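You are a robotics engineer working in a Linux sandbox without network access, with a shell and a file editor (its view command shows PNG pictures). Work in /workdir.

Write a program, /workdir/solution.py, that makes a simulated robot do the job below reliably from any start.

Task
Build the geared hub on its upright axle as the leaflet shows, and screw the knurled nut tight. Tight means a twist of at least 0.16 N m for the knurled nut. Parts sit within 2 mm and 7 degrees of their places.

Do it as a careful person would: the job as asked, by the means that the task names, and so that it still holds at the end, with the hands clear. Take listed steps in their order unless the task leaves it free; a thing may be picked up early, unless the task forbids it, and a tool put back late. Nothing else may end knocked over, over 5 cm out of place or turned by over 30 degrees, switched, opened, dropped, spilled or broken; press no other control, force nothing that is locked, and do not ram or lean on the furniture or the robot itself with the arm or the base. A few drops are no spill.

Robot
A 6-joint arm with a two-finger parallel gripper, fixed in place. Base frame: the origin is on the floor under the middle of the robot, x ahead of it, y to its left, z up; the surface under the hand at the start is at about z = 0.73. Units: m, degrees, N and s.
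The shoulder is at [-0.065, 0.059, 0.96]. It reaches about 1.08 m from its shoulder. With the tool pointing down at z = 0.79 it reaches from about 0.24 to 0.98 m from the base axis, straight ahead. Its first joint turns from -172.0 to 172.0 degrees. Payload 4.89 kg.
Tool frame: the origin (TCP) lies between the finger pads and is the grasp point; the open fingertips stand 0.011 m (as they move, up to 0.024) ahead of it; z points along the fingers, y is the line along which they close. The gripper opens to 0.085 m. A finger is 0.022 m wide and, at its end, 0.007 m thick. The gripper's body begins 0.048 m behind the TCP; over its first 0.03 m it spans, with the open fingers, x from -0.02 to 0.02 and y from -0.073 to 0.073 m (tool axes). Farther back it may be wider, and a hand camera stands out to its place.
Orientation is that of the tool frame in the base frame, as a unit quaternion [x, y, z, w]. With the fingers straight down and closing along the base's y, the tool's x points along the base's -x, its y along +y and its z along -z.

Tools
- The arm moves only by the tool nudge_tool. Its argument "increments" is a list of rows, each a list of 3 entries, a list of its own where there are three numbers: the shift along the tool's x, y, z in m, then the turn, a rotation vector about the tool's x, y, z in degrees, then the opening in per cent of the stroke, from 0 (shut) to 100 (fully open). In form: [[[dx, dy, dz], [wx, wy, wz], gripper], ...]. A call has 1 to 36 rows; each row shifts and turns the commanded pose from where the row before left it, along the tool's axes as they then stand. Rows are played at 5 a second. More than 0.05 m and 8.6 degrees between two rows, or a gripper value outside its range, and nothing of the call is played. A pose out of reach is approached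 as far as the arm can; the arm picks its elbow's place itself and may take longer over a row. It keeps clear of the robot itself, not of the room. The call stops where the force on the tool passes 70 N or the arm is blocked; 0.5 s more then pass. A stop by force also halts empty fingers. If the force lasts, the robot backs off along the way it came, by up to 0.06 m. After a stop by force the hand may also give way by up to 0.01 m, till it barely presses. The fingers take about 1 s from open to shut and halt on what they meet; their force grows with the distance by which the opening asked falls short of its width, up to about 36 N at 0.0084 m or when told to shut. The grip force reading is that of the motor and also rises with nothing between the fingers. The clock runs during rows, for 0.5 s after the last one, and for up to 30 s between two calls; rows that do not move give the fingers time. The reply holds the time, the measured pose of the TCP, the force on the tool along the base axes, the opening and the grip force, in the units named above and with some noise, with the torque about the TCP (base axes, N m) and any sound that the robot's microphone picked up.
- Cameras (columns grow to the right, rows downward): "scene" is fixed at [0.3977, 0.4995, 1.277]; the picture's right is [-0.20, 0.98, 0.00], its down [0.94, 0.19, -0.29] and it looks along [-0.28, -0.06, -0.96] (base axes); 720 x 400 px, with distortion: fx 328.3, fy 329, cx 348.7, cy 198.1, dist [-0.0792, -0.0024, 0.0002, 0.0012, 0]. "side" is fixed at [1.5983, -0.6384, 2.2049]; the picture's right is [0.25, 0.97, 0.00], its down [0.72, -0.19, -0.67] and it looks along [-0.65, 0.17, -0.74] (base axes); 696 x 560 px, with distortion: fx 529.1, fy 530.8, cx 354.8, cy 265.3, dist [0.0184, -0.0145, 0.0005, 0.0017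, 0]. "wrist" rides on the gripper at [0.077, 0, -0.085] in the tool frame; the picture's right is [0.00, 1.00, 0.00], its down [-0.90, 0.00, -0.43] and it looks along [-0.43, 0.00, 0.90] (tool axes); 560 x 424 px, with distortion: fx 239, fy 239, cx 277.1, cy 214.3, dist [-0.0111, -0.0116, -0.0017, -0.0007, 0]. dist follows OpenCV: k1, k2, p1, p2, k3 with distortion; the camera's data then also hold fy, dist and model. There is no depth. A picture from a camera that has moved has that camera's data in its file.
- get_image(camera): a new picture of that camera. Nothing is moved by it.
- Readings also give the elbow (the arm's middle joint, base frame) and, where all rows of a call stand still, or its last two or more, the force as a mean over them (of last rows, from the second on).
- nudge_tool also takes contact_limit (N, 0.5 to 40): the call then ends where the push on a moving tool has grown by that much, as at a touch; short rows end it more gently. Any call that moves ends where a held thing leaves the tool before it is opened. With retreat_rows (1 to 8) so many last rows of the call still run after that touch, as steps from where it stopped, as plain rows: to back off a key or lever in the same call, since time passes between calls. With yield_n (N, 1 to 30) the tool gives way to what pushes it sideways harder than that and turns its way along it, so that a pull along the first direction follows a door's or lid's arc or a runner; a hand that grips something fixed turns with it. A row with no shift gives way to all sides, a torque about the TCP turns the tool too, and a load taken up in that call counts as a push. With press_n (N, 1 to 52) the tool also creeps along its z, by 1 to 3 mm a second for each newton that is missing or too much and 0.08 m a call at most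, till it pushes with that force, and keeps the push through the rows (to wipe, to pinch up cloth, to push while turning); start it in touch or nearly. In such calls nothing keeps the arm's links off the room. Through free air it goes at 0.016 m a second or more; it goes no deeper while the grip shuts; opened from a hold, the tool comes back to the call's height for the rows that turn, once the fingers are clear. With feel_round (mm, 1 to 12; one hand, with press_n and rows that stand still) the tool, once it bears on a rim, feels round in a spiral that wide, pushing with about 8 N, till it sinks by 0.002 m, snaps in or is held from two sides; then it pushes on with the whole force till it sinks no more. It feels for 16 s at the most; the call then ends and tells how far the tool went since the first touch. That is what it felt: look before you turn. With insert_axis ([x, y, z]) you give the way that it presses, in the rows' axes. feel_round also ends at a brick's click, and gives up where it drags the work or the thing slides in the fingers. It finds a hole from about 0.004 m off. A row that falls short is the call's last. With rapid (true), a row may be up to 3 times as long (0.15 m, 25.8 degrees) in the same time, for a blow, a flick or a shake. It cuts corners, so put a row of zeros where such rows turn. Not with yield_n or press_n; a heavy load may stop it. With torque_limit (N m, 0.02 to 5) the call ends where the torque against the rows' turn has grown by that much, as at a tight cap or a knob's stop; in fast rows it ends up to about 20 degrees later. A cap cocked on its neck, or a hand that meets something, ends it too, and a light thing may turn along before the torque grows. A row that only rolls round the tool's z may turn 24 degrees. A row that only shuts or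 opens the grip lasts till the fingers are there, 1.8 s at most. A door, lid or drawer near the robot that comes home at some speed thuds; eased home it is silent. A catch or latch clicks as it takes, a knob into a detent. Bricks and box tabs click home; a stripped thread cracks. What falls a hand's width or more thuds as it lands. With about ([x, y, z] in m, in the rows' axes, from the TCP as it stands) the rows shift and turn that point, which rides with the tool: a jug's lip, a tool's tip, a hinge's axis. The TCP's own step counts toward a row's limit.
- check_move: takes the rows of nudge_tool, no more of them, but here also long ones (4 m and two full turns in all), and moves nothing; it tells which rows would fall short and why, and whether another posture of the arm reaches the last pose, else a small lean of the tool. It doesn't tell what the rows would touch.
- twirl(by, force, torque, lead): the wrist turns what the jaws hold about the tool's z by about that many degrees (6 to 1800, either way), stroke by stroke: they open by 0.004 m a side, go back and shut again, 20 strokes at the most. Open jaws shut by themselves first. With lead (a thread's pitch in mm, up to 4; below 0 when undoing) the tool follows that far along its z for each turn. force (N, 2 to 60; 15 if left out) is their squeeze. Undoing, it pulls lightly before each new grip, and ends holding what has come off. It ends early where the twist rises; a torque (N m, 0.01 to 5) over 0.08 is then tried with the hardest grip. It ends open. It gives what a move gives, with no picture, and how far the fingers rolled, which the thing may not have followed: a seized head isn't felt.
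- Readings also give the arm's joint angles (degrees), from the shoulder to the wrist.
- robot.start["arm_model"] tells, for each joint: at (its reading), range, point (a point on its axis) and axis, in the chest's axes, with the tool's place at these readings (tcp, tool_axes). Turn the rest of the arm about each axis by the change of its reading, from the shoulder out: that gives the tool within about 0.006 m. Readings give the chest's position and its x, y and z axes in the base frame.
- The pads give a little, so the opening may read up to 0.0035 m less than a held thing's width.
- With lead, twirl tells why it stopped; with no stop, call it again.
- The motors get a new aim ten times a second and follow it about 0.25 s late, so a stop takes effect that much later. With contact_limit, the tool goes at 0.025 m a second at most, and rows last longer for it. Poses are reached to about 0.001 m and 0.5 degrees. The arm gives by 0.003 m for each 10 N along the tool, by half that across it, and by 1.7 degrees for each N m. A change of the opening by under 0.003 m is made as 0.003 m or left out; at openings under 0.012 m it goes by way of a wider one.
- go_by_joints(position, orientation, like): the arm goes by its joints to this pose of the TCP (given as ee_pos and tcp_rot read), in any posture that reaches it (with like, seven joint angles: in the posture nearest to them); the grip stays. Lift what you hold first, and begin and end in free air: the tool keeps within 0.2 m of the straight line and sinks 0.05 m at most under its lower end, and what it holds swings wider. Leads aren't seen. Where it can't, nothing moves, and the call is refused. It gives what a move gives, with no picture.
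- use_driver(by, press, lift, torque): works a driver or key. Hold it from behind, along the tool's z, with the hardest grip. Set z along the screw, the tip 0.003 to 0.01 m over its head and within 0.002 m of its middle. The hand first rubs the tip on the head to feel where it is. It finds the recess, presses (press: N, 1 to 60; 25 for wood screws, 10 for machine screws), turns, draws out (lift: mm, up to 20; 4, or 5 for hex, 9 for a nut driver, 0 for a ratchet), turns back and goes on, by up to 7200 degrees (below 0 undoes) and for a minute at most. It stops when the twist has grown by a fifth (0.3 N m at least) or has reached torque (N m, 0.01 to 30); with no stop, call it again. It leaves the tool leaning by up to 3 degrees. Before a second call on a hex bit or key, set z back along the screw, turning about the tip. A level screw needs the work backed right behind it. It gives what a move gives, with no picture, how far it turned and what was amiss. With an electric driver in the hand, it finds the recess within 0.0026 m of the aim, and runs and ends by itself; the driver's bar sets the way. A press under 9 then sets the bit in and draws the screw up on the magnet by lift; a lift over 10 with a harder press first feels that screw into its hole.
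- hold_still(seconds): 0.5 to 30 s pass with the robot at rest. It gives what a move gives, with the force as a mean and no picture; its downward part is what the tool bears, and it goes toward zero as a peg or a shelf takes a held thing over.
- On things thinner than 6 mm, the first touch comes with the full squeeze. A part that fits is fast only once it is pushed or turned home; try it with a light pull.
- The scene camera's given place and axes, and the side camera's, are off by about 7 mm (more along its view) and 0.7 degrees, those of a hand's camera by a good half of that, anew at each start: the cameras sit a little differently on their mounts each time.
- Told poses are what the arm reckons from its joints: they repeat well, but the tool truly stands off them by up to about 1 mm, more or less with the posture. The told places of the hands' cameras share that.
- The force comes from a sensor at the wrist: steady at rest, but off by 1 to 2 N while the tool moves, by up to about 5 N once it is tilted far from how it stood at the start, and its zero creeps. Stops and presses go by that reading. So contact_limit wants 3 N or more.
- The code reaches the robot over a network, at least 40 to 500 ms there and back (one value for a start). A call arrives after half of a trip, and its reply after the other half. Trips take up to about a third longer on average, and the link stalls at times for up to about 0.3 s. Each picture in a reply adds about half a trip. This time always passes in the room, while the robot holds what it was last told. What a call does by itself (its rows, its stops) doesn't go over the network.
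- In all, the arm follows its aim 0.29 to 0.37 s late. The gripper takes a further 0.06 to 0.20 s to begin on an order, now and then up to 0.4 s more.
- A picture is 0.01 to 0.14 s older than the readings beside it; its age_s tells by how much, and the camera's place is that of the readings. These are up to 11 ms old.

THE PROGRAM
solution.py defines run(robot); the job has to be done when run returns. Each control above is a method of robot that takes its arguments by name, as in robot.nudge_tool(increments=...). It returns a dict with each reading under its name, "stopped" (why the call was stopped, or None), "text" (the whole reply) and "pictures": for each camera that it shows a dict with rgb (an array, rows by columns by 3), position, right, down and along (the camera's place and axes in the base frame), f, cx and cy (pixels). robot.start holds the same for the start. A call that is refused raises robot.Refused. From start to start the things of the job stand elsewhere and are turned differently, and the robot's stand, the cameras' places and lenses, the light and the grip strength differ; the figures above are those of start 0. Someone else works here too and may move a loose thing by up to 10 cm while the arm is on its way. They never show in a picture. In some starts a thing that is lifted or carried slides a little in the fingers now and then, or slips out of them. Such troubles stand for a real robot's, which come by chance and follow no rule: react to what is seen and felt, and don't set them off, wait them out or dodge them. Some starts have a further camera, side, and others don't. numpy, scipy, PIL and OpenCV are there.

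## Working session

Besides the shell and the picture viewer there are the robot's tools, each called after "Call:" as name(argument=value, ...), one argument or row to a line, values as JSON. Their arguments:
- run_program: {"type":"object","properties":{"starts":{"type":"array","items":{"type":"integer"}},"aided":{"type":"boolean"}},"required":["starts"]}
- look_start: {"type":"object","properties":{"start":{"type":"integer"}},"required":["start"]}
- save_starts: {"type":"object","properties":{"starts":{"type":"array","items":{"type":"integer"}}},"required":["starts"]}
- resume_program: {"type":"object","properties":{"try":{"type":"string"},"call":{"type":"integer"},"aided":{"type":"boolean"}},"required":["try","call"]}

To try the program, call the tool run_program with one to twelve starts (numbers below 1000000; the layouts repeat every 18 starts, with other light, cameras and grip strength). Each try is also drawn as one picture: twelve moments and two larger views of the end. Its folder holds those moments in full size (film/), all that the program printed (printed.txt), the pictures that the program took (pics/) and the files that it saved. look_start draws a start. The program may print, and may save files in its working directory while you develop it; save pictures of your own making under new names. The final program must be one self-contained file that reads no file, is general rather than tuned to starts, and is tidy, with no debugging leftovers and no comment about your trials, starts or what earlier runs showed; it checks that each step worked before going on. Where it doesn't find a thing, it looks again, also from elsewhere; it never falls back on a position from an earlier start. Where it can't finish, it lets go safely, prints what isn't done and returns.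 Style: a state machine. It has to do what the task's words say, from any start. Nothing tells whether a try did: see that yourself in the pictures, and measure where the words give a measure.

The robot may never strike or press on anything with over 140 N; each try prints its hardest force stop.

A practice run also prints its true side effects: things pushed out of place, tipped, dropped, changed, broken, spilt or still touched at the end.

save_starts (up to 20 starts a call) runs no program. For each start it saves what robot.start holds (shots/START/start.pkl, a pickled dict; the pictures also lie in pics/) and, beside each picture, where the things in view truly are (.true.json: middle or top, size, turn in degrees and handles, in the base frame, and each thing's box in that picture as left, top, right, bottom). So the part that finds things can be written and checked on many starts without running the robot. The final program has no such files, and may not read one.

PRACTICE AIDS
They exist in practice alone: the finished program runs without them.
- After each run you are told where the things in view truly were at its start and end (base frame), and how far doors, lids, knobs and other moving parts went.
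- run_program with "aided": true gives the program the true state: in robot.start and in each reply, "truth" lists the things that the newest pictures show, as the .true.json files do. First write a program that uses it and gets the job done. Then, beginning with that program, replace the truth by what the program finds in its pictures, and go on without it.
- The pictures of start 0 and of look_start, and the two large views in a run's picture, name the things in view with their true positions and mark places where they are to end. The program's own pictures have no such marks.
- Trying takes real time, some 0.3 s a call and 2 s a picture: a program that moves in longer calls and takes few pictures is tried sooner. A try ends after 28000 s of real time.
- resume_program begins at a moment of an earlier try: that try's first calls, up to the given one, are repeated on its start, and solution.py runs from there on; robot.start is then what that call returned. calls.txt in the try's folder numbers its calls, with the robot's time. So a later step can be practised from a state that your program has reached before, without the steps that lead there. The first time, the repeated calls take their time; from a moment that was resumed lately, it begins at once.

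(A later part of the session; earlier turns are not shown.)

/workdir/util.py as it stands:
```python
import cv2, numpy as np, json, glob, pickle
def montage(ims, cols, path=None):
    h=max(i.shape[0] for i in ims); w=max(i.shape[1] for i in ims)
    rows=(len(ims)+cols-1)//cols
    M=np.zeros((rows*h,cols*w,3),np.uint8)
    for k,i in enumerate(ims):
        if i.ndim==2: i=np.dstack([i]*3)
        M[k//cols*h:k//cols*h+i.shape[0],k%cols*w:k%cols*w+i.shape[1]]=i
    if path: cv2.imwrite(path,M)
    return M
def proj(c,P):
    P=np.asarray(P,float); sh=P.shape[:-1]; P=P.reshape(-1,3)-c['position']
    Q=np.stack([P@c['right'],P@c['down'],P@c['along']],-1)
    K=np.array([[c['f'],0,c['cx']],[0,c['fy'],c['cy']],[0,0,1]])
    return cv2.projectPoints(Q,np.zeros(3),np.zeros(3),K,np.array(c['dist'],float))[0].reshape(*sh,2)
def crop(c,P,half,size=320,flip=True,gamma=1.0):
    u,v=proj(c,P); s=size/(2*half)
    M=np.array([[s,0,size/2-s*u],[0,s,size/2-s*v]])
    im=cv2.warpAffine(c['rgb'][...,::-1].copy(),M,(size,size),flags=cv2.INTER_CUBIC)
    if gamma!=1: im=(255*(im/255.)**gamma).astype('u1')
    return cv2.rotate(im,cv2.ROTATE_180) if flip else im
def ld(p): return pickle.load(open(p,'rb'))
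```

```bash
cd /workdir && cat src/d_parts.py src/e_search.py
```

```text
# ---------------------------------------------------------------------------- the parts

TOP, NEAR, FAR = 90, 0, 180
PLANET_ORBIT = 16.0


def holes(radius):
    """Points and tangents on the rim of one planet hole."""
    ring = heading(np.arange(0, 360, 30))
    return PLANET_ORBIT * X + radius * ring, np.cross(UP, ring)


def arm():
    """Points and tangents on the outline of one arm of the clutch."""
    sides = [(x, y, 0) for x in (11.8, 13.2, 14.6) for y in (-2.4, 2.4)]
    return vec(*sides, (16.9, -0.7, 0), (16.9, 0.7, 0)), vec(*[X] * 6, Y, Y)


def tooth():
    """Points and tangents on the flanks of one tooth of a planet gear."""
    return vec((8, -0.75, 0), (8, 0.75, 0)), heading(vec(15, -15))


@dataclass(eq=False)
class Kind:
    """What one kind of part looks like, how it is held and where it belongs.

    Its frame lies in its middle, with z along its axis; depths count from its top.
    """
    name: str
    radius: float
    height: float
    colour: str
    face: tuple             # radius and depth at which that colour shows
    rims: list              # radius, depth and elevation of the side from which a rim shows
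    width: float            # between the fingers
    depth: float            # of the fingertips
    seat: float             # height of its underside on the axle
    entry: float = AXLE_TOP  # height of its underside where it first has to fit
    shoulder: float = 0.0   # depth at which it grows wider than the fingers' place
    walls: list = ()        # radius and depth of points on its silhouette
    fold: int = 0           # number of holes, arms or teeth
    pattern: tuple = ()     # their radius, that of the plain face, their depth, sign (holes +1)
    marks: tuple = ()       # the outline of one of them
    phase: float = 0.0      # their direction on the axle
    yaw_step: float = 15.0  # between the directions from which it may be gripped
    tilt: float = 0.0       # of the hand
    side: float = 0.0       # the part's place across the finger pads
    press: float = 0.0      # opening with which a press fit is pushed home
    release: float = 0.0    # height over its seat at which the fingers let it go
    sure: float = 0.45      # evidence needed in close views
    count: int = 1
    stand: float = 0.0      # radius of the stand on which it is laid out
    rolls: bool = False
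    lies_at: float = 75.0   # lean from which it shows its side rather than its top

    def __post_init__(self):
        rows = []
        for radius, depth, elevation in self.rims:
            out = heading(np.linspace(0, 360, int(10 + 1.5 * radius), endpoint=False))
            up, level = heading(elevation)[[1, 0]]
            rows.append([radius * out - depth * UP, np.cross(UP, out), level * out + up * UP])
        self.plain = sum(len(row[0]) for row in rows)
        for k in range(self.fold if self.marks else 0):
            points, tangents = (m @ rotation(-360 * k / self.fold * UP) for m in self.marks)
            rows.append([points, tangents, 0 * points + UP])
        self.points, self.tangents, self.normals = map(np.concatenate, zip(*rows))
        self.points += self.height / 2 * UP
        shape = [(self.width / 2, 0), (self.radius, self.shoulder),
                 (self.radius, self.height), (2, self.height)]
        self.body = np.concatenate([self.circle(radius, depth, 16) for radius, depth in shape])

    @property
    def opening(self):
        """The opening with which the fingers come to it and leave it."""
        return self.width + (8 if self.count > 1 else 12)

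    def lies(self, pose):
        return pose.lean > self.lies_at

    def circle(self, radius, depth, count):
        return radius * heading(np.arange(count) * 360 / count) + (self.height / 2 - depth) * UP

    def edges(self, pose, view, marked=False, stride=1):
        """Pixels, normals and visibility of its edges, for one pose or a stack of them."""
        used, eye = slice(0, None if marked else self.plain, stride), view.camera.p
        if self.rolls:
            from_behind = ((eye - pose.p) * pose.axis).sum(-1) < 0
            pose = Pose(pose.p, pose.R * np.where(from_behind[..., None, None], [1, -1, -1], 1))
        points, tangents = pose.placed(self.points[used]), pose.turned(self.tangents[used])
        own_eye = ((eye - pose.p)[..., None, :] @ pose.R)[..., 0, :]
        visible = own_eye @ self.normals[used].T > (self.points * self.normals).sum(1)[used] + 5
        if self.walls:
            radii, depths = vec(*[(s * r, d) for r, d in self.walls for s in (-1, 1)]).T[..., None]
            axis = pose.axis[..., None, :]
            across = np.cross(axis, unit(eye - pose.p)[..., None, :])
            sides = pose.p[..., None, :] + (self.height / 2 - depths) * axis + radii * unit(across)
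            points = np.concatenate([points, sides], -2)
            tangents = np.concatenate([tangents, axis + 0 * sides], -2)
            visible = np.concatenate([visible, length(across + 0 * sides) > 0.3], -1)
        return *view.edge(points, tangents), visible & in_sight(points, eye) if stride == 1 else visible


RED = Kind("red bearing", 15, 7, "red", (12.2, 0),
           [(15, 0, TOP), (13.2, 0, TOP), (11.2, 0, TOP), (9.2, 0, TOP)],
           width=30, depth=7, seat=26, entry=57, tilt=-25, side=-6, press=20.5, release=19, stand=12)
CAGE = Kind("planet cage", 27.5, 14, "steel", (25, 10),
            [(22.4, 0, TOP), (9.5, 0, TOP), (27.5, 10, 20), (22.3, 10, NEAR)],
            width=44.5, depth=6.5, seat=33, entry=57, shoulder=10, tilt=-25, side=-6,
            fold=4, pattern=(16, 20.5, 0, 1), marks=holes(3.1))
PIN = Kind("planet pin", 2.45, 24, "steel", (0.7, 0), [(2.3, 0, TOP)],
           walls=[(2.45, d) for d in range(2, 23, 2)],
           width=4.9, depth=9, seat=39, entry=47, side=-7, sure=0.35, count=4, rolls=True, lies_at=40)
GEAR = Kind("planet gear", 8.8, 10, "brass", (5, 0),
            [(2.45, 0, TOP), (2.5, 0, TOP), (8.3, 0, TOP), (8.4, 9.5, NEAR)],
            walls=[(8.6, d) for d in (2, 4, 6, 8)],
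            width=15.2, depth=7.5, seat=47, entry=63, side=-6.5, sure=0.3, count=4, rolls=True,
            fold=16, pattern=(8.1, 5.2, 0, -1), marks=tooth(), yaw_step=22.5)
PLATE = Kind("cage plate", 22.3, 7, "steel", (20.5, 0),
             [(22.3, 0, TOP), (9.3, 0, TOP), (22.3, 7, NEAR)],
             width=44.5, depth=5.5, seat=57, entry=63, stand=12,
             fold=4, pattern=(16, 20.5, 0, 1), marks=holes(3.1))
RING = Kind("gear ring", 27.5, 24, "steel", (26.3, 0), [(27.5, 0, TOP), (27.5, 24, NEAR)],
            walls=[(27.5, d) for d in range(4, 22, 4)],
            width=54.7, depth=12, seat=37, entry=64, fold=48, pattern=(24.2, 26.4, 0, -1), phase=3.75)
CLUTCH = Kind("cross clutch", 17, 7, "steel", (7.8, 0), [(10.2, 0, TOP), (5.2, 0, TOP)],
              width=33.8, depth=5.5, seat=64, stand=8.5,
              fold=4, pattern=(14, 7.8, 0, -1), marks=arm(), yaw_step=90)
SHELL = Kind("hub shell", 37.5, 55, "steel", (22, 8.5),
             [(16.9, 0, TOP), (13.3, 0, TOP), (9.8, 4, TOP), (28, 8.5, TOP), (37.5, 16.5, 30),
              (37.5, 51.5, NEAR)],
             width=33.8, depth=7, seat=29.7, entry=64, shoulder=8.5,
             fold=14, pattern=(34.5, 36.3, 16.5, 1), phase=90)
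BLUE = Kind("blue bearing", 13, 8, "blue", (9.2, 0),
            [(13, 0, TOP), (10.9, 0, TOP), (7.5, 0, TOP), (5.1, 0, TOP)],
            width=26, depth=5.5, seat=79.5, press=12.5, release=32.5)
COVER = Kind("dust cover", 18, 6, "steel", (11, 0),
             [(17.7, 0, TOP), (5.3, 0, TOP), (17.9, 4, NEAR), (5.2, 6, FAR)],
             width=36.1, depth=5.5, seat=87.3, stand=10, rolls=True)
SLEEVE = Kind("axle sleeve", 8.4, 9, "steel", (6.8, 0), [(8.3, 0, TOP), (5.2, 0, TOP), (8.3, 9, NEAR)],
              walls=[(8.35, d) for d in (2, 4.5, 7)], width=16.7, depth=7, seat=93.3, rolls=True)
NUT = Kind("knurled nut", 12.8, 10, "steel", (9, 0), [(12.7, 0, TOP), (5.1, 0, TOP), (12.7, 10, NEAR)],
           walls=[(12.7, d) for d in (3, 7)], width=25.5, depth=8, seat=102.3, release=5.7, rolls=True)
LEAFLET = [RED, CAGE, PIN, GEAR, PLATE, RING, CLUTCH, SHELL, BLUE, COVER, SLEEVE, NUT]

# how pins and gears look where they stand in or on something
HOLDER_RADIUS, HOLDER_TOP = 7.6, 9.0
HOLDER_RIMS = [(HOLDER_RADIUS, 15, 45), (HOLDER_RADIUS, 24, NEAR), (3.3, 15, NEAR)]
PIN_IN_HOLDER = replace(PIN, rims=PIN.rims + HOLDER_RIMS, walls=PIN.walls[:6], rolls=False)
EMPTY_HOLE = replace(PIN, rims=[(3.1, 16, TOP)], walls=())
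ON_AXLE = {PIN: replace(PIN, walls=PIN.walls[:7]),
           GEAR: replace(GEAR, rims=GEAR.rims[2:] + [(2.3, -6, TOP)],
                         walls=GEAR.walls + [(2.45, -2), (2.45, -4)])}



# a lying pin, as fingers meet it that close on its two ends
PIN_BY_ENDS = replace(PIN, radius=12, height=4.9, width=24, depth=4.2, yaw_step=180)
# ---------------------------------------------------------------------------- finding parts

# warmth and blush against the board's wood, with their spreads
COLOURS = {"steel": (-0.47, 0.07, 0.17, 0.07), "brass": (0.48, -0.17, 0.3, 0.08),
           "blue": (-1.15, 0.15, 0.3, 0.1), "red": (0.1, 0.32, 0.35, 0.1)}
STAND_TOP, CAGE_TOP = 8.0, CAGE.seat + CAGE.height
WORK_AREA = vec(-445, -215), vec(500, 165)
SIGHT, CLOSE = 340.0, 205.0


@dataclass(eq=False)
class Part:
    kind: Kind
    pose: Pose
    score: float = 0.0


def grid(low, high, step):
    xs, ys = (np.arange(a, b + 1e-6, step) for a, b in zip(low[:2], high[:2]))
    return np.stack(np.meshgrid(xs, ys, [0.0]), -1).reshape(-1, 3)


def upright(places):
    return Pose(places, np.broadcast_to(np.eye(3), (len(places), 3, 3)))


def inside(poses, low, high):
    return poses[((poses.p[:, :2] > low[:2]) & (poses.p[:, :2] < high[:2])).all(1)]


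def colour_map(view, name):
    """How well each pixel near an edge matches one of the parts' colours."""
    if name not in view.matches:
        pixels = view.project(grid(BOARD_MIDDLE - BOARD_HALF, BOARD_MIDDLE + BOARD_HALF, 12))
        board = view.sample(view.colour, pixels)[view.shows(pixels)]
        wood = np.median(np.r_[board[board[:, 1] > 0.3], [[5, 0.56, -0.08]] * 9], 0)
        off = (view.colour[..., 1:] - wood[1:] - COLOURS[name][:2]) / COLOURS[name][2:]
        match = 1 / (1 + (off ** 2).sum(-1) ** 2 / 4)
        if name == "brass":
            match = np.maximum(match, 0.7 * np.clip(8 * (view.colour[..., 0] - wood[0] - 0.1), 0, 1))
        busy = cv2.dilate(cv2.blur(view.tensor[..., 2], (3, 3)), np.ones((17, 17))) > 0.03 ** 2
        view.matches[name] = (match * busy).astype("f4")
    return view.matches[name]


def mean_over(kind, views, poses, measure):
    """Mean over all views of measure(poses, view), which gives values and their weights."""
    total, count = np.zeros((2, len(poses.p)))
    lying = kind.lies(poses)
    for view in views:
        sight = view.camera.p - poses.p
        facing = lying | ((unit(sight) * poses.axis).sum(1) > 0.45)
        near = np.flatnonzero(facing & (length(sight) < SIGHT))
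        near = near[view.shows(view.project(poses.p[near]))]
        for first in range(0, len(near), 2000):
            batch = near[first:first + 2000]
            value, weight = measure(poses[batch], view)
            total[batch] += value * weight
            count[batch] += weight
    return total / np.maximum(count + 0.03, 0.35)


def pin_contrast(poses, view):
    """How clearly a lying pin, or the top of a standing one, differs from what lies all round it."""
    sight, lying = unit(view.camera.p - poses.p), PIN.lies(poses)[:, None]
    across = unit(np.cross(poses.axis, sight))
    along = np.where(lying, poses.axis, np.cross(sight, across))
    middle, half = poses.p + ~lying * PIN.height / 2 * UP, lying * (PIN.height / 2 - PIN.radius)
    core = np.stack([middle + share * half * along for share in (-1, -0.3, 0.3, 1)])
    places = core, core - 5 * across, core + 5 * across, core[::3] + [-5 * along, 5 * along]
    inside, left, right, ends = (view.sample(view.colour, view.project(points)) for points in places)
    steps = [length(left - inside).mean(0), length(right - inside).mean(0), *length(ends - inside[::3])]
    return np.minimum(np.min(steps, 0) / 0.35, 1)


def colour_evidence(kind, poses, views):
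    """Share of the model's face that has the kind's colour."""
    face = kind.circle(*kind.face, 6)
    core = np.linspace(-0.3, 0.3, 6)[:, None] * kind.height * UP

    def measure(some, view):
        lying = kind.lies(some)[:, None, None]
        points = some.placed(np.where(lying, core, face) if lying.any() else face)
        pixels = view.project(points)
        seen = view.shows(pixels) & (in_sight(points, view.camera.p) if kind is PIN else True)
        match = view.sample(colour_map(view, kind.colour), pixels) * seen
        share = match.sum(1) / (seen.sum(1) + 1e-6)
        return share * pin_contrast(some, view) if kind is PIN else share, seen.mean(1)

    return mean_over(kind, views, poses, measure)


def gear_signs(poses, view):
    """How clearly a standing gear shows its dark bore, or a lying one the stripes of its teeth."""
    bore, face = (view.sample(view.colour, view.project(poses.placed(GEAR.circle(radius, 0, 6))))[..., 0]
                  for radius in (1.4, 4.2))
    dark = np.clip((face.min(1) - bore.max(1)) / 0.6, 0, 1)
    across = unit(np.cross(poses.axis, view.camera.p - poses.p))
    facing = Pose(poses.p, np.stack([np.cross(across, poses.axis), across, poses.axis], -1))
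    teeth = facing.placed(vec(*[8 * heading(a) + z * UP for a in range(-45, 46, 10) for z in (-3.5, 0, 3.5)]))
    stripes = view.agreement(*view.edge(teeth, poses.axis[:, None] + 0 * teeth)).mean(1)
    return np.where(GEAR.lies(poses), stripes, dark)


def edge_evidence(kind, poses, views, marked=False, stride=1):
    """Share of the model's edges that show; less where they run one way or lie on one side."""
    def measure(some, view):
        pixels, normals, visible = kind.edges(some, view, marked, stride)
        seen = visible & view.shows(pixels)
        along = seen * view.agreement(pixels, normals)
        count, lying = seen.sum(1) + 1e-6, kind.lies(some)
        outward = (normals @ [1, 1j]) * np.sign(((pixels - view.project(some.p)[:, None]) * normals).sum(2))
        one_way = abs((along * outward ** 2).sum(1))
        one_side = abs(((along - seen * (along.sum(1) / count)[:, None]) * outward).sum(1))
        bias = np.where(lying | (kind is PIN), one_side * (kind is not GEAR), 0.5 * one_way)
        share = (along.sum(1) - bias) / count
        if kind is GEAR:
            close = lying | (length(view.camera.p - some.p) < CLOSE)
            share[close] = (share[close] + gear_signs(some[close], view)) / 2
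        return share, seen.mean(1)

    return mean_over(kind, views, poses, measure)


def evidence(kind, poses, views, marked=False):
    """From 0 to 1: how well the views bear out this kind of part at each pose."""
    return edge_evidence(kind, poses, views, marked) * np.sqrt(colour_evidence(kind, poses, views))


def leaning_poses(kind, low, high, step):
    """Poses in an area that lean on the edge of the board or the base plate."""
    centres, axes = [], []
    for middle, half, floor, rise in ((BOARD_MIDDLE, BOARD_HALF, BENCH, -BENCH), (0, BASE_HALF, 0, BASE_TOP)):
        for out in heading(np.arange(0, 360, 90)):
            along = np.cross(UP, out)
            span = abs(along[:2]) @ half
            edge = np.r_[middle + out[:2] * half, floor] + np.arange(-span, span, step)[:, None] * along
            for lean in np.arange(12, 70, 3 * step):
                R, (cos, sin, _) = rotation(lean * along), heading(lean)
                foot = min(rise * cos / sin, 2 * kind.radius * cos) * out
                centres.append(edge + foot + R @ (kind.height / 2 * UP - kind.radius * out))
                axes.append(np.broadcast_to(R, (len(edge), 3, 3)))
    return inside(Pose(np.concatenate(centres), np.concatenate(axes)), low, high)


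def lying_poses(kind, views, places):
    """Poses on its side on those of the places where its colour shows."""
    def measure(some, view):
        pixels = view.project(some.p[:, None])
        return view.sample(colour_map(view, kind.colour), pixels)[:, 0], 1.0

    places = places + kind.width / 2 * UP
    places = places[mean_over(kind, views, upright(places), measure) > 0.5]
    axes = rotation(90 * heading(np.arange(0, 180, 12)))
    return Pose(np.repeat(places, len(axes), 0), np.tile(axes, (len(places), 1, 1)))


def climb(kind, pose, views, spread):
    """The pose nearby with the best evidence; spread holds three shifts and three turns."""
    dice = np.random.default_rng(0)
    for scale in (1.0, 0.6, 0.35, 0.2):
        steps = dice.normal(size=(120, 6)) * spread * scale
        steps[0] = 0
        poses = Pose(pose.p + steps[:, :3], rotation(steps[:, 3:]) @ pose.R)
        scores = evidence(kind, poses, views)
        pose = poses[scores.argmax()]
    return Part(kind, pose, scores.max())


def freedom(kind, pose):
    """The shifts and turns that its way of resting leaves open."""
    if pose.lean < 1:
        return vec(1, 1, 0, 0, 0, 0)
    return vec(1, 1, 0, 0, 0, 4) if pose.lean > 89 else vec(1, 1, 0.8, 3.5, 3.5, 4 * kind.lies(pose))


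def tumbled_poses(kind, low, high, post, count=60000):
    """Random poses in an area that lean on a post, lie on it or hang round it."""
    middle, (radius, top), dice = vec(*post[:2]), post[2:], np.random.default_rng(0)
    box = np.clip(middle + (radius + kind.radius) * vec([-1], [1]), low[:2], high[:2])
    places = dice.uniform(*box, (count * (box[0] < box[1]).all(), 2))
    ways, shares, feet = dice.uniform([0, 0, -10], [360, 1, top + 1], (len(places), 3)).T
    leans = 50 * np.sqrt(shares)
    heights = np.maximum(feet, ground(places)) + heading(leans) @ [kind.height / 2, kind.radius, 0]
    return Pose(np.c_[places, heights], rotation(leans[:, None] * heading(ways)))


def best_of(kind, poses, views, number, spacing):
    """The likeliest of these poses, some way apart, each moved to where the evidence is best."""
    colours = colour_evidence(kind, poses, views)
    poses, colours = poses[colours > 0.4], colours[colours > 0.4]
    scores = edge_evidence(kind, poses, views, stride=1 + kind.plain // 40) * np.sqrt(colours)
    found = []
    while len(found) < number and len(scores) and scores.max() > 0.55 * kind.sure:
        pose = poses[scores.argmax()]
        scores[length(poses.p - pose.p) < spacing] = 0
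        found.append(climb(kind, pose, views, freedom(kind, pose)))
        found[-1].score -= 0.06 * (pose.lean > 1)
    return found


def masked(views, parts):
    """Copies of the views with these parts taken out."""
    views = [copy.copy(view) for view in views]
    for view in views:
        near = [part for part in parts if length(part.pose.p - view.camera.p) < SIGHT + 90]
        view.hide(part.pose.placed(part.kind.body) for part in near)
    return views


def candidates(kind, views, area, step, number, taken, level=None):
    """The likeliest poses in an area, away from the parts taken: flat, on a stand, leaning or lying."""
    views, places, found = masked(views, taken), grid(*area, step), []
    places[:, 2] = level or ground(places)
    sets = [upright(places + (lift + kind.height / 2) * UP) for lift in (0, STAND_TOP)[:1 + bool(kind.stand)]]
    if kind.name != PIN.name:
        sets.append(leaning_poses(kind, *area, step))
    if kind.rolls:
        sets.append(lying_poses(kind, views, places))
    for poses in sets:
        poses = poses[length(poses.p[:, :2]) > SUN_RADIUS + 3]
        for other in taken:
            poses = poses[length((poses.p - other.pose.p)[:, :2]) > other.kind.radius]
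        found += best_of(kind, poses, views, number, kind.radius + 5)
    return found


def tumbled_candidates(kind, views, area, posts):
    """The likeliest poses in which a fall may have left it, on or against one of the posts."""
    found = []
    for post in posts:
        poses = tumbled_poses(kind, *area, post)
        for x, y, radius, top in (other for other in posts if other not in AXLE):
            poses = poses[(length(poses.p[:, :2] - [x, y]) > radius) | (poses.p[:, 2] > top)]
        found += best_of(kind, poses, views, 4, 3.0)
    return [Part(kind, part.pose, part.score - 0.06) for part in found]


def pins_on_cage(views, built):
    """The likeliest poses of a fallen pin that stands or lies flat on the fitted cage."""
    pins = [part for part in built if part.kind is PIN]
    found = candidates(PIN, views, vec((-21, -21), (21, 21)), 1.0, 3, pins, CAGE_TOP)
    return [part for part in found if length(part.pose.p[:2]) < CAGE.width / 2]


def propped_pins(views, area, holders):
    """The likeliest poses in an area of a fallen pin that leans on the rim of one of the holders."""
    ranges = np.arange(0, 360, 10), np.arange(-45, 46, 15), np.arange(25, 46, 5)
    ways, askew, pitches = vec(*itertools.product(*ranges)).T
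    axes = rotation((90 - pitches)[:, None] * heading(ways - 90))
    touch = HOLDER_RADIUS * heading(ways + askew) + HOLDER_TOP * UP
    along = PIN.height / 2 - HOLDER_TOP / np.sin(np.radians(pitches))
    offsets = touch + along[:, None] * axes[..., 2] + PIN.radius * UP
    sets = [inside(Pose(holder * [1, 1, 0] + offsets, axes), *area) for holder in holders]
    return [part for poses in sets for part in best_of(PIN, poses, views, 2, 5.0)]


def overlap(a, b):
    return length((a.pose.p - b.pose.p)[:2]) < max(a.kind.radius, b.kind.radius, 5) + 4


def apart(parts):
    """The parts that don't overlap an earlier one."""
    kept = []
    for part in parts:
        if not any(overlap(part, other) for other in kept):
            kept.append(part)
    return kept


def with_spin(kind, pose, views):
    """The pose turned about its axis, so that x points at one of its holes, arms or teeth."""
    if not kind.fold:
        return pose
    radius, plain, depth, sign = kind.pattern
    count = max(96, 6 * kind.fold)
    wave, total = np.exp(2j * np.pi * kind.fold * np.arange(count) / count), 0
    for view in views:
        rings = [view.project(pose.placed(kind.circle(r, depth, count))) for r in (radius, plain)]
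        seen = view.shows(rings[0]) & view.shows(rings[1])
        if seen.any():
            odd = np.sqrt(length(view.sample(view.colour, rings[0]) - view.sample(view.colour, rings[1])))
            total += sign * ((odd - odd[seen].mean()) * wave)[seen].sum()
    return Pose(pose.p, pose.R @ rotation(np.degrees(np.angle(total)) / kind.fold * UP))


def refine(kind, pose, views, spread):
    """The pose fitted to the edges. Spread holds how far it may be off: sideways, up, in lean, in yaw."""
    def moved(x):
        return Pose(pose.p + x[:3], rotation(x[3:]) @ pose.R)

    spread = np.add(spread, 1e-3)[[0, 0, 1, 2, 2, 3]]
    x, _ = fit_edges(views, lambda x, view: kind.edges(moved(x), view, True), spread, (2.5, 2.0, 1.5, 1.0))
    return moved(x)


def fitted(part, views):
    """The part with its spin found and its pose fitted to close views."""
    kind, pose = part.kind, with_spin(part.kind, part.pose, views)
    if pose.lean > 89:
        return Part(kind, refine(kind, pose, views, (1, 0.2, 0, 4)), part.score)
    free = refine(kind, pose, views, (2, 2, 12, 3))
    if pose.lean < 1 and free.lean < 32 / len(views):
        pose = refine(kind, pose, views, (1, 0.2, 0.2, 3))
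    else:
        pose = refine(kind, with_spin(kind, free, views), views, (1, 1, 6, 4))
    return Part(kind, pose, part.score)


def best_fit(found, views):
    """Of the sightings at the first one's place, that which shows the most detail once it is fitted."""
    def merit(part):
        return evidence(part.kind, part.pose[None], views, marked=True)[0] - 0.05 * (part.pose.lean > 3)

    return max((fitted(fitted(part, views), views) for part in found[:6] if overlap(part, found[0])), key=merit)


def search_over(kind, seat, views):
    """The likeliest pose of a part that is on its seat or stuck somewhere above it."""
    lifts = np.arange(-1, 1 if kind.count > 1 else kind.entry - kind.seat + 4, 0.5)
    kind = ON_AXLE.get(kind, kind)
    poses = upright(seat.p + lifts[:, None] * UP)
    part = climb(kind, poses[evidence(kind, poses, views).argmax()], views, vec(0.5, 0.5, 0.5, 2, 2, 0))
    return Part(kind, refine(kind, with_spin(kind, part.pose, views), views, (0.3, 1, 3, 3)), part.score)


def carrier_spin(carrier, looks, views):
    """The direction of the cage, from what stands in each of its four places."""
    spins, total = bearing(carrier.R[:, 0]) + np.arange(-15, 15.1, 0.25), 0
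    for slot, look in enumerate(looks):
        middle = vec(*carrier.p[:2], look.seat + look.height / 2)
        total += edge_evidence(look, upright(middle + PLANET_ORBIT * heading(spins + 90 * (slot - 1))), views)
    weights = np.maximum(total - 0.75 * total.max(), 1e-9)
    return weights @ spins / weights.sum()


def slide_in_hand(kind, held, view):
    """How far a held part seems to have slid along the pads, and the evidence for that."""
    slides = np.arange(-7, 7.1, 0.25)
    poses = Pose(held.p + slides[:, None] * X, np.broadcast_to(held.R, (len(slides), 3, 3)))
    scores = evidence(kind, view.tool @ poses, [view])
    best = (scores * (1 - 0.03 * abs(slides))).argmax()
    return slides[best], scores[best]
```

```bash
cd /workdir && cat t_p5.py tl.py t_job.py t_v.py; ls runs | tail -20
```

```text
import re,sys
txt=open(f'runs/{sys.argv[1]}/log.txt').read(); out=[]
for b in re.split(r'\n(?=[A-Z_]{4,} step)',txt):
    h=b.split('\n')[0].split()
    if len(h)<3 or int(h[2])<2: continue
    s=h[0][:8]+h[-1]
    def r(m): return str([round(float(x)) for x in m.strip('[]').split(',')]).replace(' ','')
    if m:=re.search(r'located planet pin (\[.*?\]) lean (\S+) .*?score (\S+) .*?(?:TRUE (\[.*?\]) tilt (\S+)|$)',b,re.M): s+=f' {r(m[1])}/{float(m[2]):.0f} s{m[3]} T{r(m[4]) if m[4] else ""}/{m[5]}'
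    if m:=re.search(r'over planet pin (\[.*?\]) lean (\S+) .*?score (\S+) .*?(?:TRUE (\[.*?\]) tilt (\S+)|$)',b,re.M): s+=f' {r(m[1])} s{m[3]} T{r(m[4]) if m[4] else ""}/{m[5]}'
    if m:=re.search(r'forced drop (\w+)',b): s+=' DROP-'+m[1]
    if m:=re.search(r'carrier (\S+) .*?yaw (\S+)',b): s+=f' car{m[1]}/{m[2]}'
    if h[0]=='GRASP': s+=' held' if 'held [' in b else ' nogrip' if '#' not in b else ' FAIL w%s'%min(map(float,re.findall(r' w(\S+)',b)))
    if h[0] in('AFTER_DROP','SEARCH_NEARBY','SET_DOWN','CARRY') and 'DROP' not in s[8:]: s=h[0][:3].lower()
    if h[0]=='INSERT': s+=' n%d'%b.count('#')
    out.append(('\n' if 'DROP-' in s else '')+s)
print(' | '.join(out)[:int(sys.argv[2]) if len(sys.argv)>2 else None])
# test helpers
from hub import *
import hub, pickle, glob, os, time, sys
from util import montage, ld
np.set_printoptions(precision=2,suppress=True,linewidth=220)
def toolpose(c,mode='mix'):
    R=Rotation.from_quat(c['tcp_rot']).as_matrix(); p=np.array(c['ee_pos'])*1e3
    u,_,vt=np.linalg.svd(np.column_stack([c['right'],c['down'],c['along']])); C=u@vt
    if mode=='ee': return Pose(p,R)
    if mode=='mix': return Pose(p,C@CAMERA.R.T)
    return Pose(np.array(c['position'])*1e3,C)@CAMERA.inverse()
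def mk(c,site=None,mount=CAMERA,mode='cam'):
    t=toolpose(c,mode); return View(c,t if site is None else site.inverse()@t,mount,c['w']*1e3)
CAL=pickle.load(open('cal.pkl','rb')) if os.path.exists('cal.pkl') else {}
def dv(s,n):
    site,mount=CAL[s]; c=ld(f'data/{s}/{n}.pkl'); v=mk(c,site,mount); v.rgb=c['rgb']; return v
def local(s,t):
    d=ld(f'data/{s}/items.pkl'); return rotation(-d['yaw']*UP)@(np.array(t['centre'])-d['O'])*1e3-742*UP
def rectify(v,pose,half,size=300,z=0,gamma=.7):
    g=np.linspace(-half,half,size); x,y=np.meshgrid(g,-g)
    px=v.project(pose.placed(np.stack([x,y,0*x+z],-1).reshape(-1,3))).reshape(size,size,2)
    im=v.sample(np.ascontiguousarray(v.rgb[...,::-1]),px,cv2.INTER_CUBIC); return (255*(im/255.)**gamma).astype('u1')
def truths(s):
    d=ld(f'data/{s}/items.pkl'); out=[]
    for t in d['truth']:
        if any(k in t['name'] for k in('bearing','planet','cage plate','gear ring','clutch','hub shell','dust cover','sleeve','knurled')) and t['centre'][2]>.7:
            out.append((t['name'],local(s,t),t['yaw']-d['yaw'],t['tilt']))
    return out
def allviews(s,pre='hles'):
    return {os.path.basename(f)[:-4]:dv(s,os.path.basename(f)[:-4]) for f in sorted(glob.glob(f'data/{s}/[{pre}]*.pkl'))}
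KIND={k.name:k for k in getattr(hub,'LEAFLET',[])}
def draw(v,kind,pose,half=40,size=300,marked=True,text=''):
    px,n,vis=kind.edges(pose,v,marked); c=v.project(pose.p); s=size/(2*half)
    M=np.array([[s,0,size/2-s*c[0]],[0,s,size/2-s*c[1]]]); im=cv2.warpAffine(np.ascontiguousarray(v.rgb[...,::-1]),M,(size,size),flags=cv2.INTER_CUBIC)
    im=(255*(im/255.)**.75).astype('u1')
    for q,o in zip(px[vis],v.shows(px)[vis]): cv2.circle(im,tuple(((q*s+M[:,2])*8).round().astype(int).tolist()),8,(0,255,0) if o else (0,0,255),-1,cv2.LINE_AA,3)
    cv2.putText(im,text,(2,12),0,.45,(0,0,255),1); return im
def rv(run,n):
    d=ld(f'runs/{run}/v{n:03d}.pkl'); pic=dict(d['pic']); pic['rgb']=cv2.imdecode(pic['rgb'],1)[...,::-1].copy()
    v=View(pic,Pose(*d['tool']),Pose(*d['mount']),d['opening']); v.rgb=pic['rgb']; v.d=d; v.site=Pose(*d['site'])
    v.held=None if d['held'] is None else Pose(*d['held']); v.state=d['state']; v.step=d['step']
    v.truth=[(t['name'],v.site.inverse().placed(1e3*vec(*t['centre'])[None])[0],t['tilt'],t['yaw']-bearing(v.site.R[:,0])) for t in d['truth'] or []]
    return v
def index(run):
    out=[]
    for f in sorted(glob.glob(f'runs/{run}/v*.pkl')):
        d=ld(f); out.append((int(f[-7:-4]),d['state'],d['step']))
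    return out
from tl import *
exec(open('dev.py').read().split('KINDS = ')[1].split('def flat')[0].join(['KINDS = ','']))
class R: Refused=KeyError
def job_at(run,call,state):
    r=R(); r.start=ld('shots/%d/start.pkl'%(int(run.split('start')[1])%18)); job=Job(r); d=ld(f'runs/{run}/s{call:04d}_{state}.pkl')
    for k,v in d.pop('arm').items(): setattr(job.arm,k,unpack(v))
    for k,v in d.items(): setattr(job,k,unpack(v))
    job.part=job.loose[job.part] if isinstance(job.part,int) else job.part
    return job
from tl import *
def crop(v,p,half,size=300):
    c=v.project(p); s=size/(2*half); M=np.array([[s,0,size/2-s*c[0]],[0,s,size/2-s*c[1]]])
    im=cv2.warpAffine(np.ascontiguousarray(v.rgb[...,::-1]),M,(size,size),flags=cv2.INTER_CUBIC); return (255*(im/255.)**.75).astype('u1')
def after_last_drop(run):
    call=int(sorted(glob.glob(f'runs/{run}/s*_AFTER_DROP.pkl'))[-1].split('/s')[-1][:4])
    return call,[(n,s) for n,s,_ in index(run) if ld(f'runs/{run}/v{n:03d}.pkl')['call']>call]
if __name__=='__main__':
    ims=[]
    for run,p in (('032_start18',vec(-4.6,13.7,49.5)),('032_start22',vec(8.4,13.5,49)),('032_start26',vec(137.2,-90.5,22.3))):
        call,I=after_last_drop(run); print(run,call,I[:8])
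        ims+=[crop(rv(run,n),p,55) for n,s in I[:5]]
    montage(ims,5,'t.png')
038_start201
038_start202
038_start203
038_start204
038_start205
038_start207
039_start200
039_start201
039_start202
039_start204
039_start205
039_start207
039_start208
039_start209
040_start210
040_start211
040_start212
040_start213
040_start214
040_start215
```

```bash
cd /workdir && grep -n -B12 -A12 "98\.\|stopped\|Trouble" runs/040_start211/log.txt | cut -c1-260 | sed -n 1,80p
```

```text
108-  cpu 0.1
109-CARRY step 0 red bearing call 74
110-      #75 t126 r9 [0.11, 4.17, 149.46] [90.0, -25.2] w29.9 F [0.2, -0.9, 0.0] Mz -0.02 
111-      #76 t127 r1 [-0.1, 4.1, 149.46] [90.0, -25.1] w29.9 F [0.1, -0.8, 0.0] Mz 0.0 
112-      view 23
113-  slide [-1.0, 0.65] at [0.2, -0.5, 129.0] TRUE [-0.7, -0.7, 129.2] tilt 0 yaw -0
114-  cpu 0.1
115-INSERT step 0 red bearing call 77
116-      #78 t130 r12 conta=5.0 [-0.02, 4.59, 91.05] [90.0, -25.2] w29.9 F [-0.1, 0.2, -0.3] Mz 0.01 
117-      #79 t132 r2 conta=5.0 [-0.02, 4.59, 88.95] [90.0, -25.2] w29.9 F [-0.7, 0.4, 0.3] Mz 0.05 
118-      #80 t133 r2 conta=5.0 [0.05, 4.8, 85.85] [90.0, -25.1] w29.9 F [0.4, 0.1, -0.2] Mz -0.02 
119-      #81 t134 r2 conta=5.0 [-0.09, 4.94, 82.15] [90.0, -25.1] w29.9 F [-0.1, -0.1, 0.6] Mz 0.01 
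120:      #82 t136 r4 conta=5.0 [-0.02, 4.87, 68.55] [90.0, -25.2] w29.9 F [0.2, -0.2, 0.4] Mz 0.0 stopped in row 4: TOUCH
121-      #83 t138 r3 [-0.09, 4.94, 68.55] [90.0, -25.2] w29.9 F [-0.1, -2.3, 8.0] Mz -0.03 
122-      #84 t139 r3 [-0.09, 4.94, 68.55] [90.0, -25.3] w29.9 F [-0.4, -3.4, 13.5] Mz -0.02 
123-      #85 t140 r2 [-0.09, 4.94, 68.55] [90.0, -25.2] w29.9 F [0.2, -0.1, 0.2] Mz 0.01 
124-      #86 t142 r2 [-0.09, 4.94, 68.55] [90.0, -25.2] w41.8 F [0.3, -0.0, 0.0] Mz -0.01 
125-  cpu 0.0
126-PRESS step 0 red bearing call 86
127-      #87 t143 r4 [0.19, -0.15, 92.25] [-270.0, -0.0] w41.8 F [-1.0, 0.3, -0.8] Mz 0.01 
128-      #88 t145 r2 [0.19, -0.15, 92.25] [-270.0, -0.0] w20.9 F [-0.8, 0.4, -0.8] Mz 0.01 
129-      #89 t146 r1 conta=5.0 [-0.23, -0.01, 88.25] [-270.0, 0.1] w20.9 F [-0.4, 0.1, -0.5] Mz 0.0 
130-      #90 t147 r2 conta=5.0 [-0.23, -0.01, 85.45] [-270.0, -0.0] w20.9 F [0.1, 0.1, -0.1] Mz 0.02 
131-      #91 t148 r2 conta=5.0 [-0.16, -0.22, 82.95] [-270.0, -0.0] w20.9 F [0.2, -0.1, -0.3] Mz 0.01 
132-      #92 t150 r2 conta=5.0 [-0.09, 0.13, 79.75] [-270.0, 0.1] w20.9 F [0.1, 0.2, -0.9] Mz 0.01 
133:      #93 t151 r3 conta=5.0 [-0.31, 0.2, 75.55] [-270.0, -0.0] w20.9 F [-0.4, 0.2, -0.3] Mz 0.02 stopped in row 3: TOUCH
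134-      #94 t152 r3 [-0.23, 0.13, 75.45] [-270.0, 0.1] w20.9 F [-0.6, -0.9, 4.0] Mz 0.0 
135-      #95 t154 r3 [-0.23, 0.13, 75.45] [-270.0, 0.1] w20.9 F [-1.3, -2.7, 11.4] Mz 0.01 
136-      #96 t155 r3 [-0.16, 0.2, 75.35] [-270.0, 0.1] w20.9 F [-1.6, -3.7, 15.9] Mz 0.01 
137-      #97 t157 r3 [-0.09, -0.01, 73.55] [-269.9, 0.3] w21.2 F [-2.0, -1.3, 17.9] Mz 0.01 
138-      #98 t158 r3 [-0.02, -0.08, 71.95] [-269.9, 0.4] w20.9 F [-0.8, -1.1, 18.2] Mz 0.01 
139-      #99 t160 r3 [-0.45, -0.22, 69.05] [-269.9, 0.4] w21.2 F [-0.2, -1.6, 19.1] Mz 0.01 
140-      #100 t161 r2 [-0.45, -0.22, 69.25] [-270.0, -0.0] w20.9 F [-0.2, 0.2, 0.9] Mz 0.01 
141-      #101 t162 r1 [-0.02, -0.51, 80.75] [-270.0, 0.1] w20.9 F [0.0, 0.6, -0.2] Mz 0.0 
142-      #102 t164 r4 [-0.59, 2.75, 94.25] [90.0, -30.1] w20.9 F [0.6, -0.2, -0.2] Mz -0.05 
143-      #103 t165 r2 [-0.45, 2.89, 94.25] [90.0, -30.1] w20.9 F [0.7, -0.1, 0.0] Mz -0.06 
144-      #104 t166 r1 conta=5.0 [0.4, 2.18, 91.65] [90.0, -30.1] w20.9 F [-0.1, 0.3, 0.6] Mz 0.01 
145-      #105 t167 r2 conta=5.0 [0.33, 2.39, 88.65] [90.0, -30.1] w20.9 F [-0.4, -0.2, 0.1] Mz 0.04 
146-      #106 t168 r2 conta=5.0 [0.4, 2.32, 84.85] [90.0, -30.1] w20.9 F [-0.1, 0.4, -0.2] Mz 0.02 
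147-      #107 t169 r2 conta=5.0 [0.26, 2.32, 82.85] [90.0, -30.1] w20.9 F [0.2, -0.5, 0.2] Mz 0.0 
148:      #108 t171 r6 conta=5.0 [-0.45, 2.61, 71.25] [90.0, -30.1] w20.9 F [-0.7, -0.1, 1.3] Mz 0.05 stopped in row 5: TOUCH
149-      #109 t172 r3 [-0.38, 2.68, 71.25] [90.0, -30.1] w20.9 F [-1.0, -2.0, 8.6] Mz 0.04 
150-      #110 t174 r3 [-0.38, 2.68, 71.15] [89.9, -30.0] w20.9 F [-1.9, -0.6, 13.6] Mz 0.05 
151-      #111 t175 r3 [-0.38, 2.68, 70.95] [90.0, -30.1] w20.9 F [-2.0, -1.7, 18.8] Mz 0.04 
152-      #112 t177 r3 [-0.66, 2.68, 68.45] [-270.0, -30.1] w20.9 F [0.6, -1.6, 20.6] Mz 0.01 
153-      #113 t178 r3 [-0.52, 2.82, 65.75] [90.0, -30.1] w20.9 F [-0.3, -1.7, 19.5] Mz -0.04 
154-      #114 t180 r3 [-0.23, 2.68, 63.45] [90.0, -30.1] w20.9 F [-0.8, -1.4, 19.8] Mz -0.02 
155-      #115 t181 r3 [-0.73, 2.75, 60.85] [-270.0, -30.1] w20.9 F [0.8, -2.1, 20.3] Mz -0.01 
156-      #116 t182 r3 [-0.38, 2.54, 58.75] [-270.0, -29.9] w20.9 F [-1.1, -1.4, 21.2] Mz -0.04 
157-      #117 t184 r3 [-0.38, 2.54, 58.65] [-269.9, -29.8] w21.2 F [-2.1, -1.8, 26.3] Mz -0.03 
158-      #118 t185 r3 [-0.52, 2.54, 58.55] [90.0, -30.0] w21.2 F [0.1, -3.4, 34.4] Mz -0.04 
159-      #119 t186 r2 [-0.45, 2.75, 58.95] [89.9, -30.0] w20.9 F [0.6, -0.4, 1.3] Mz -0.05 
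160-      #120 t187 r1 [-0.38, 2.54, 70.25] [89.9, -30.0] w20.9 F [1.1, -0.1, -0.7] Mz -0.09 
--
195-  cpu 0.1
196-CARRY step 1 planet cage call 144
197-      #145 t225 r10 [0.45, 5.2, 155.25] [89.7, -25.1] w44.3 F [-0.2, -0.6, -1.7] Mz 0.02 
198-      #146 t226 r1 [0.38, 5.13, 155.75] [89.7, -25.1] w44.3 F [-0.3, -0.7, -1.6] Mz 0.01 
199-      view 29
200-  slide [0.5, 0.58] at [0.5, 1.2, 132.3] TRUE [-0.0, 1.4, 133.2] tilt 0 yaw -0
201-  cpu 0.1
202-INSERT step 1 planet cage call 147
203-      #148 t230 r12 conta=5.0 [0.8, 3.57, 97.95] [89.7, -25.1] w44.3 F [0.1, 0.4, -1.1] Mz -0.01 
204-      #149 t231 r2 conta=5.0 [-0.26, 3.22, 95.65] [89.7, -25.1] w44.3 F [0.6, -0.6, -1.5] Mz -0.03 
205-      #150 t232 r2 conta=5.0 [0.38, 4.0, 92.65] [89.7, -25.1] w44.3 F [1.2, -0.4, -1.8] Mz -0.07 
206-      #151 t234 r2 conta=5.0 [-0.26, 3.78, 89.15] [89.7, -25.1] w44.3 F [0.1, -0.4, -1.4] Mz -0.01 
207:      #152 t236 r6 conta=5.0 [-0.12, 3.5, 63.05] [89.7, -25.1] w44.3 F [-0.2, -0.2, 0.2] Mz 0.02 stopped in row 6: TOUCH
208-      #153 t238 r2 [-0.12, 3.5, 63.05] [89.7, -25.1] w56.9 F [-0.1, 0.0, -0.1] Mz 0.01 
209-  cpu 0.0
210-VERIFY step 1 planet cage call 153
211-      #154 t239 r1 [-0.19, 3.43, 68.35] [89.7, -25.1] w56.9 F [0.3, 0.1, 0.0] Mz -0.03 
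212-      #155 t240 r2 [-0.19, 3.43, 68.25] [89.7, -25.1] w85.3 F [0.2, -0.1, 0.2] Mz -0.03 
213-      #156 t243 r9 [0.02, -0.03, 101.85] [50.0, 0.2] w85.3 F [-0.3, 0.1, -0.9] Mz -0.01 
214-      #157 t244 r1 [0.1, -0.1, 101.65] [50.1, 0.1] w85.3 F [-0.6, 0.1, -1.3] Mz 0.0 
215-      view 30
216-      #159 t247 r11 [0.02, -0.04, 101.55] [-230.0, -0.1] w85.3 F [-0.1, 0.1, 0.0] Mz -0.01 
217-      #160 t248 r1 [0.02, -0.04, 101.55] [-230.0, -0.1] w85.3 F [0.0, 0.0, -0.1] Mz -0.01 
218-      view 31
219-  over planet cage [-0.17, -0.35, 39.77] lean 1.1 spin 0.3 score 0.82 off [-0.17, -0.35, -0.23] TRUE [-0.7, -0.7, 40.2] tilt 0 yaw -0
--
```

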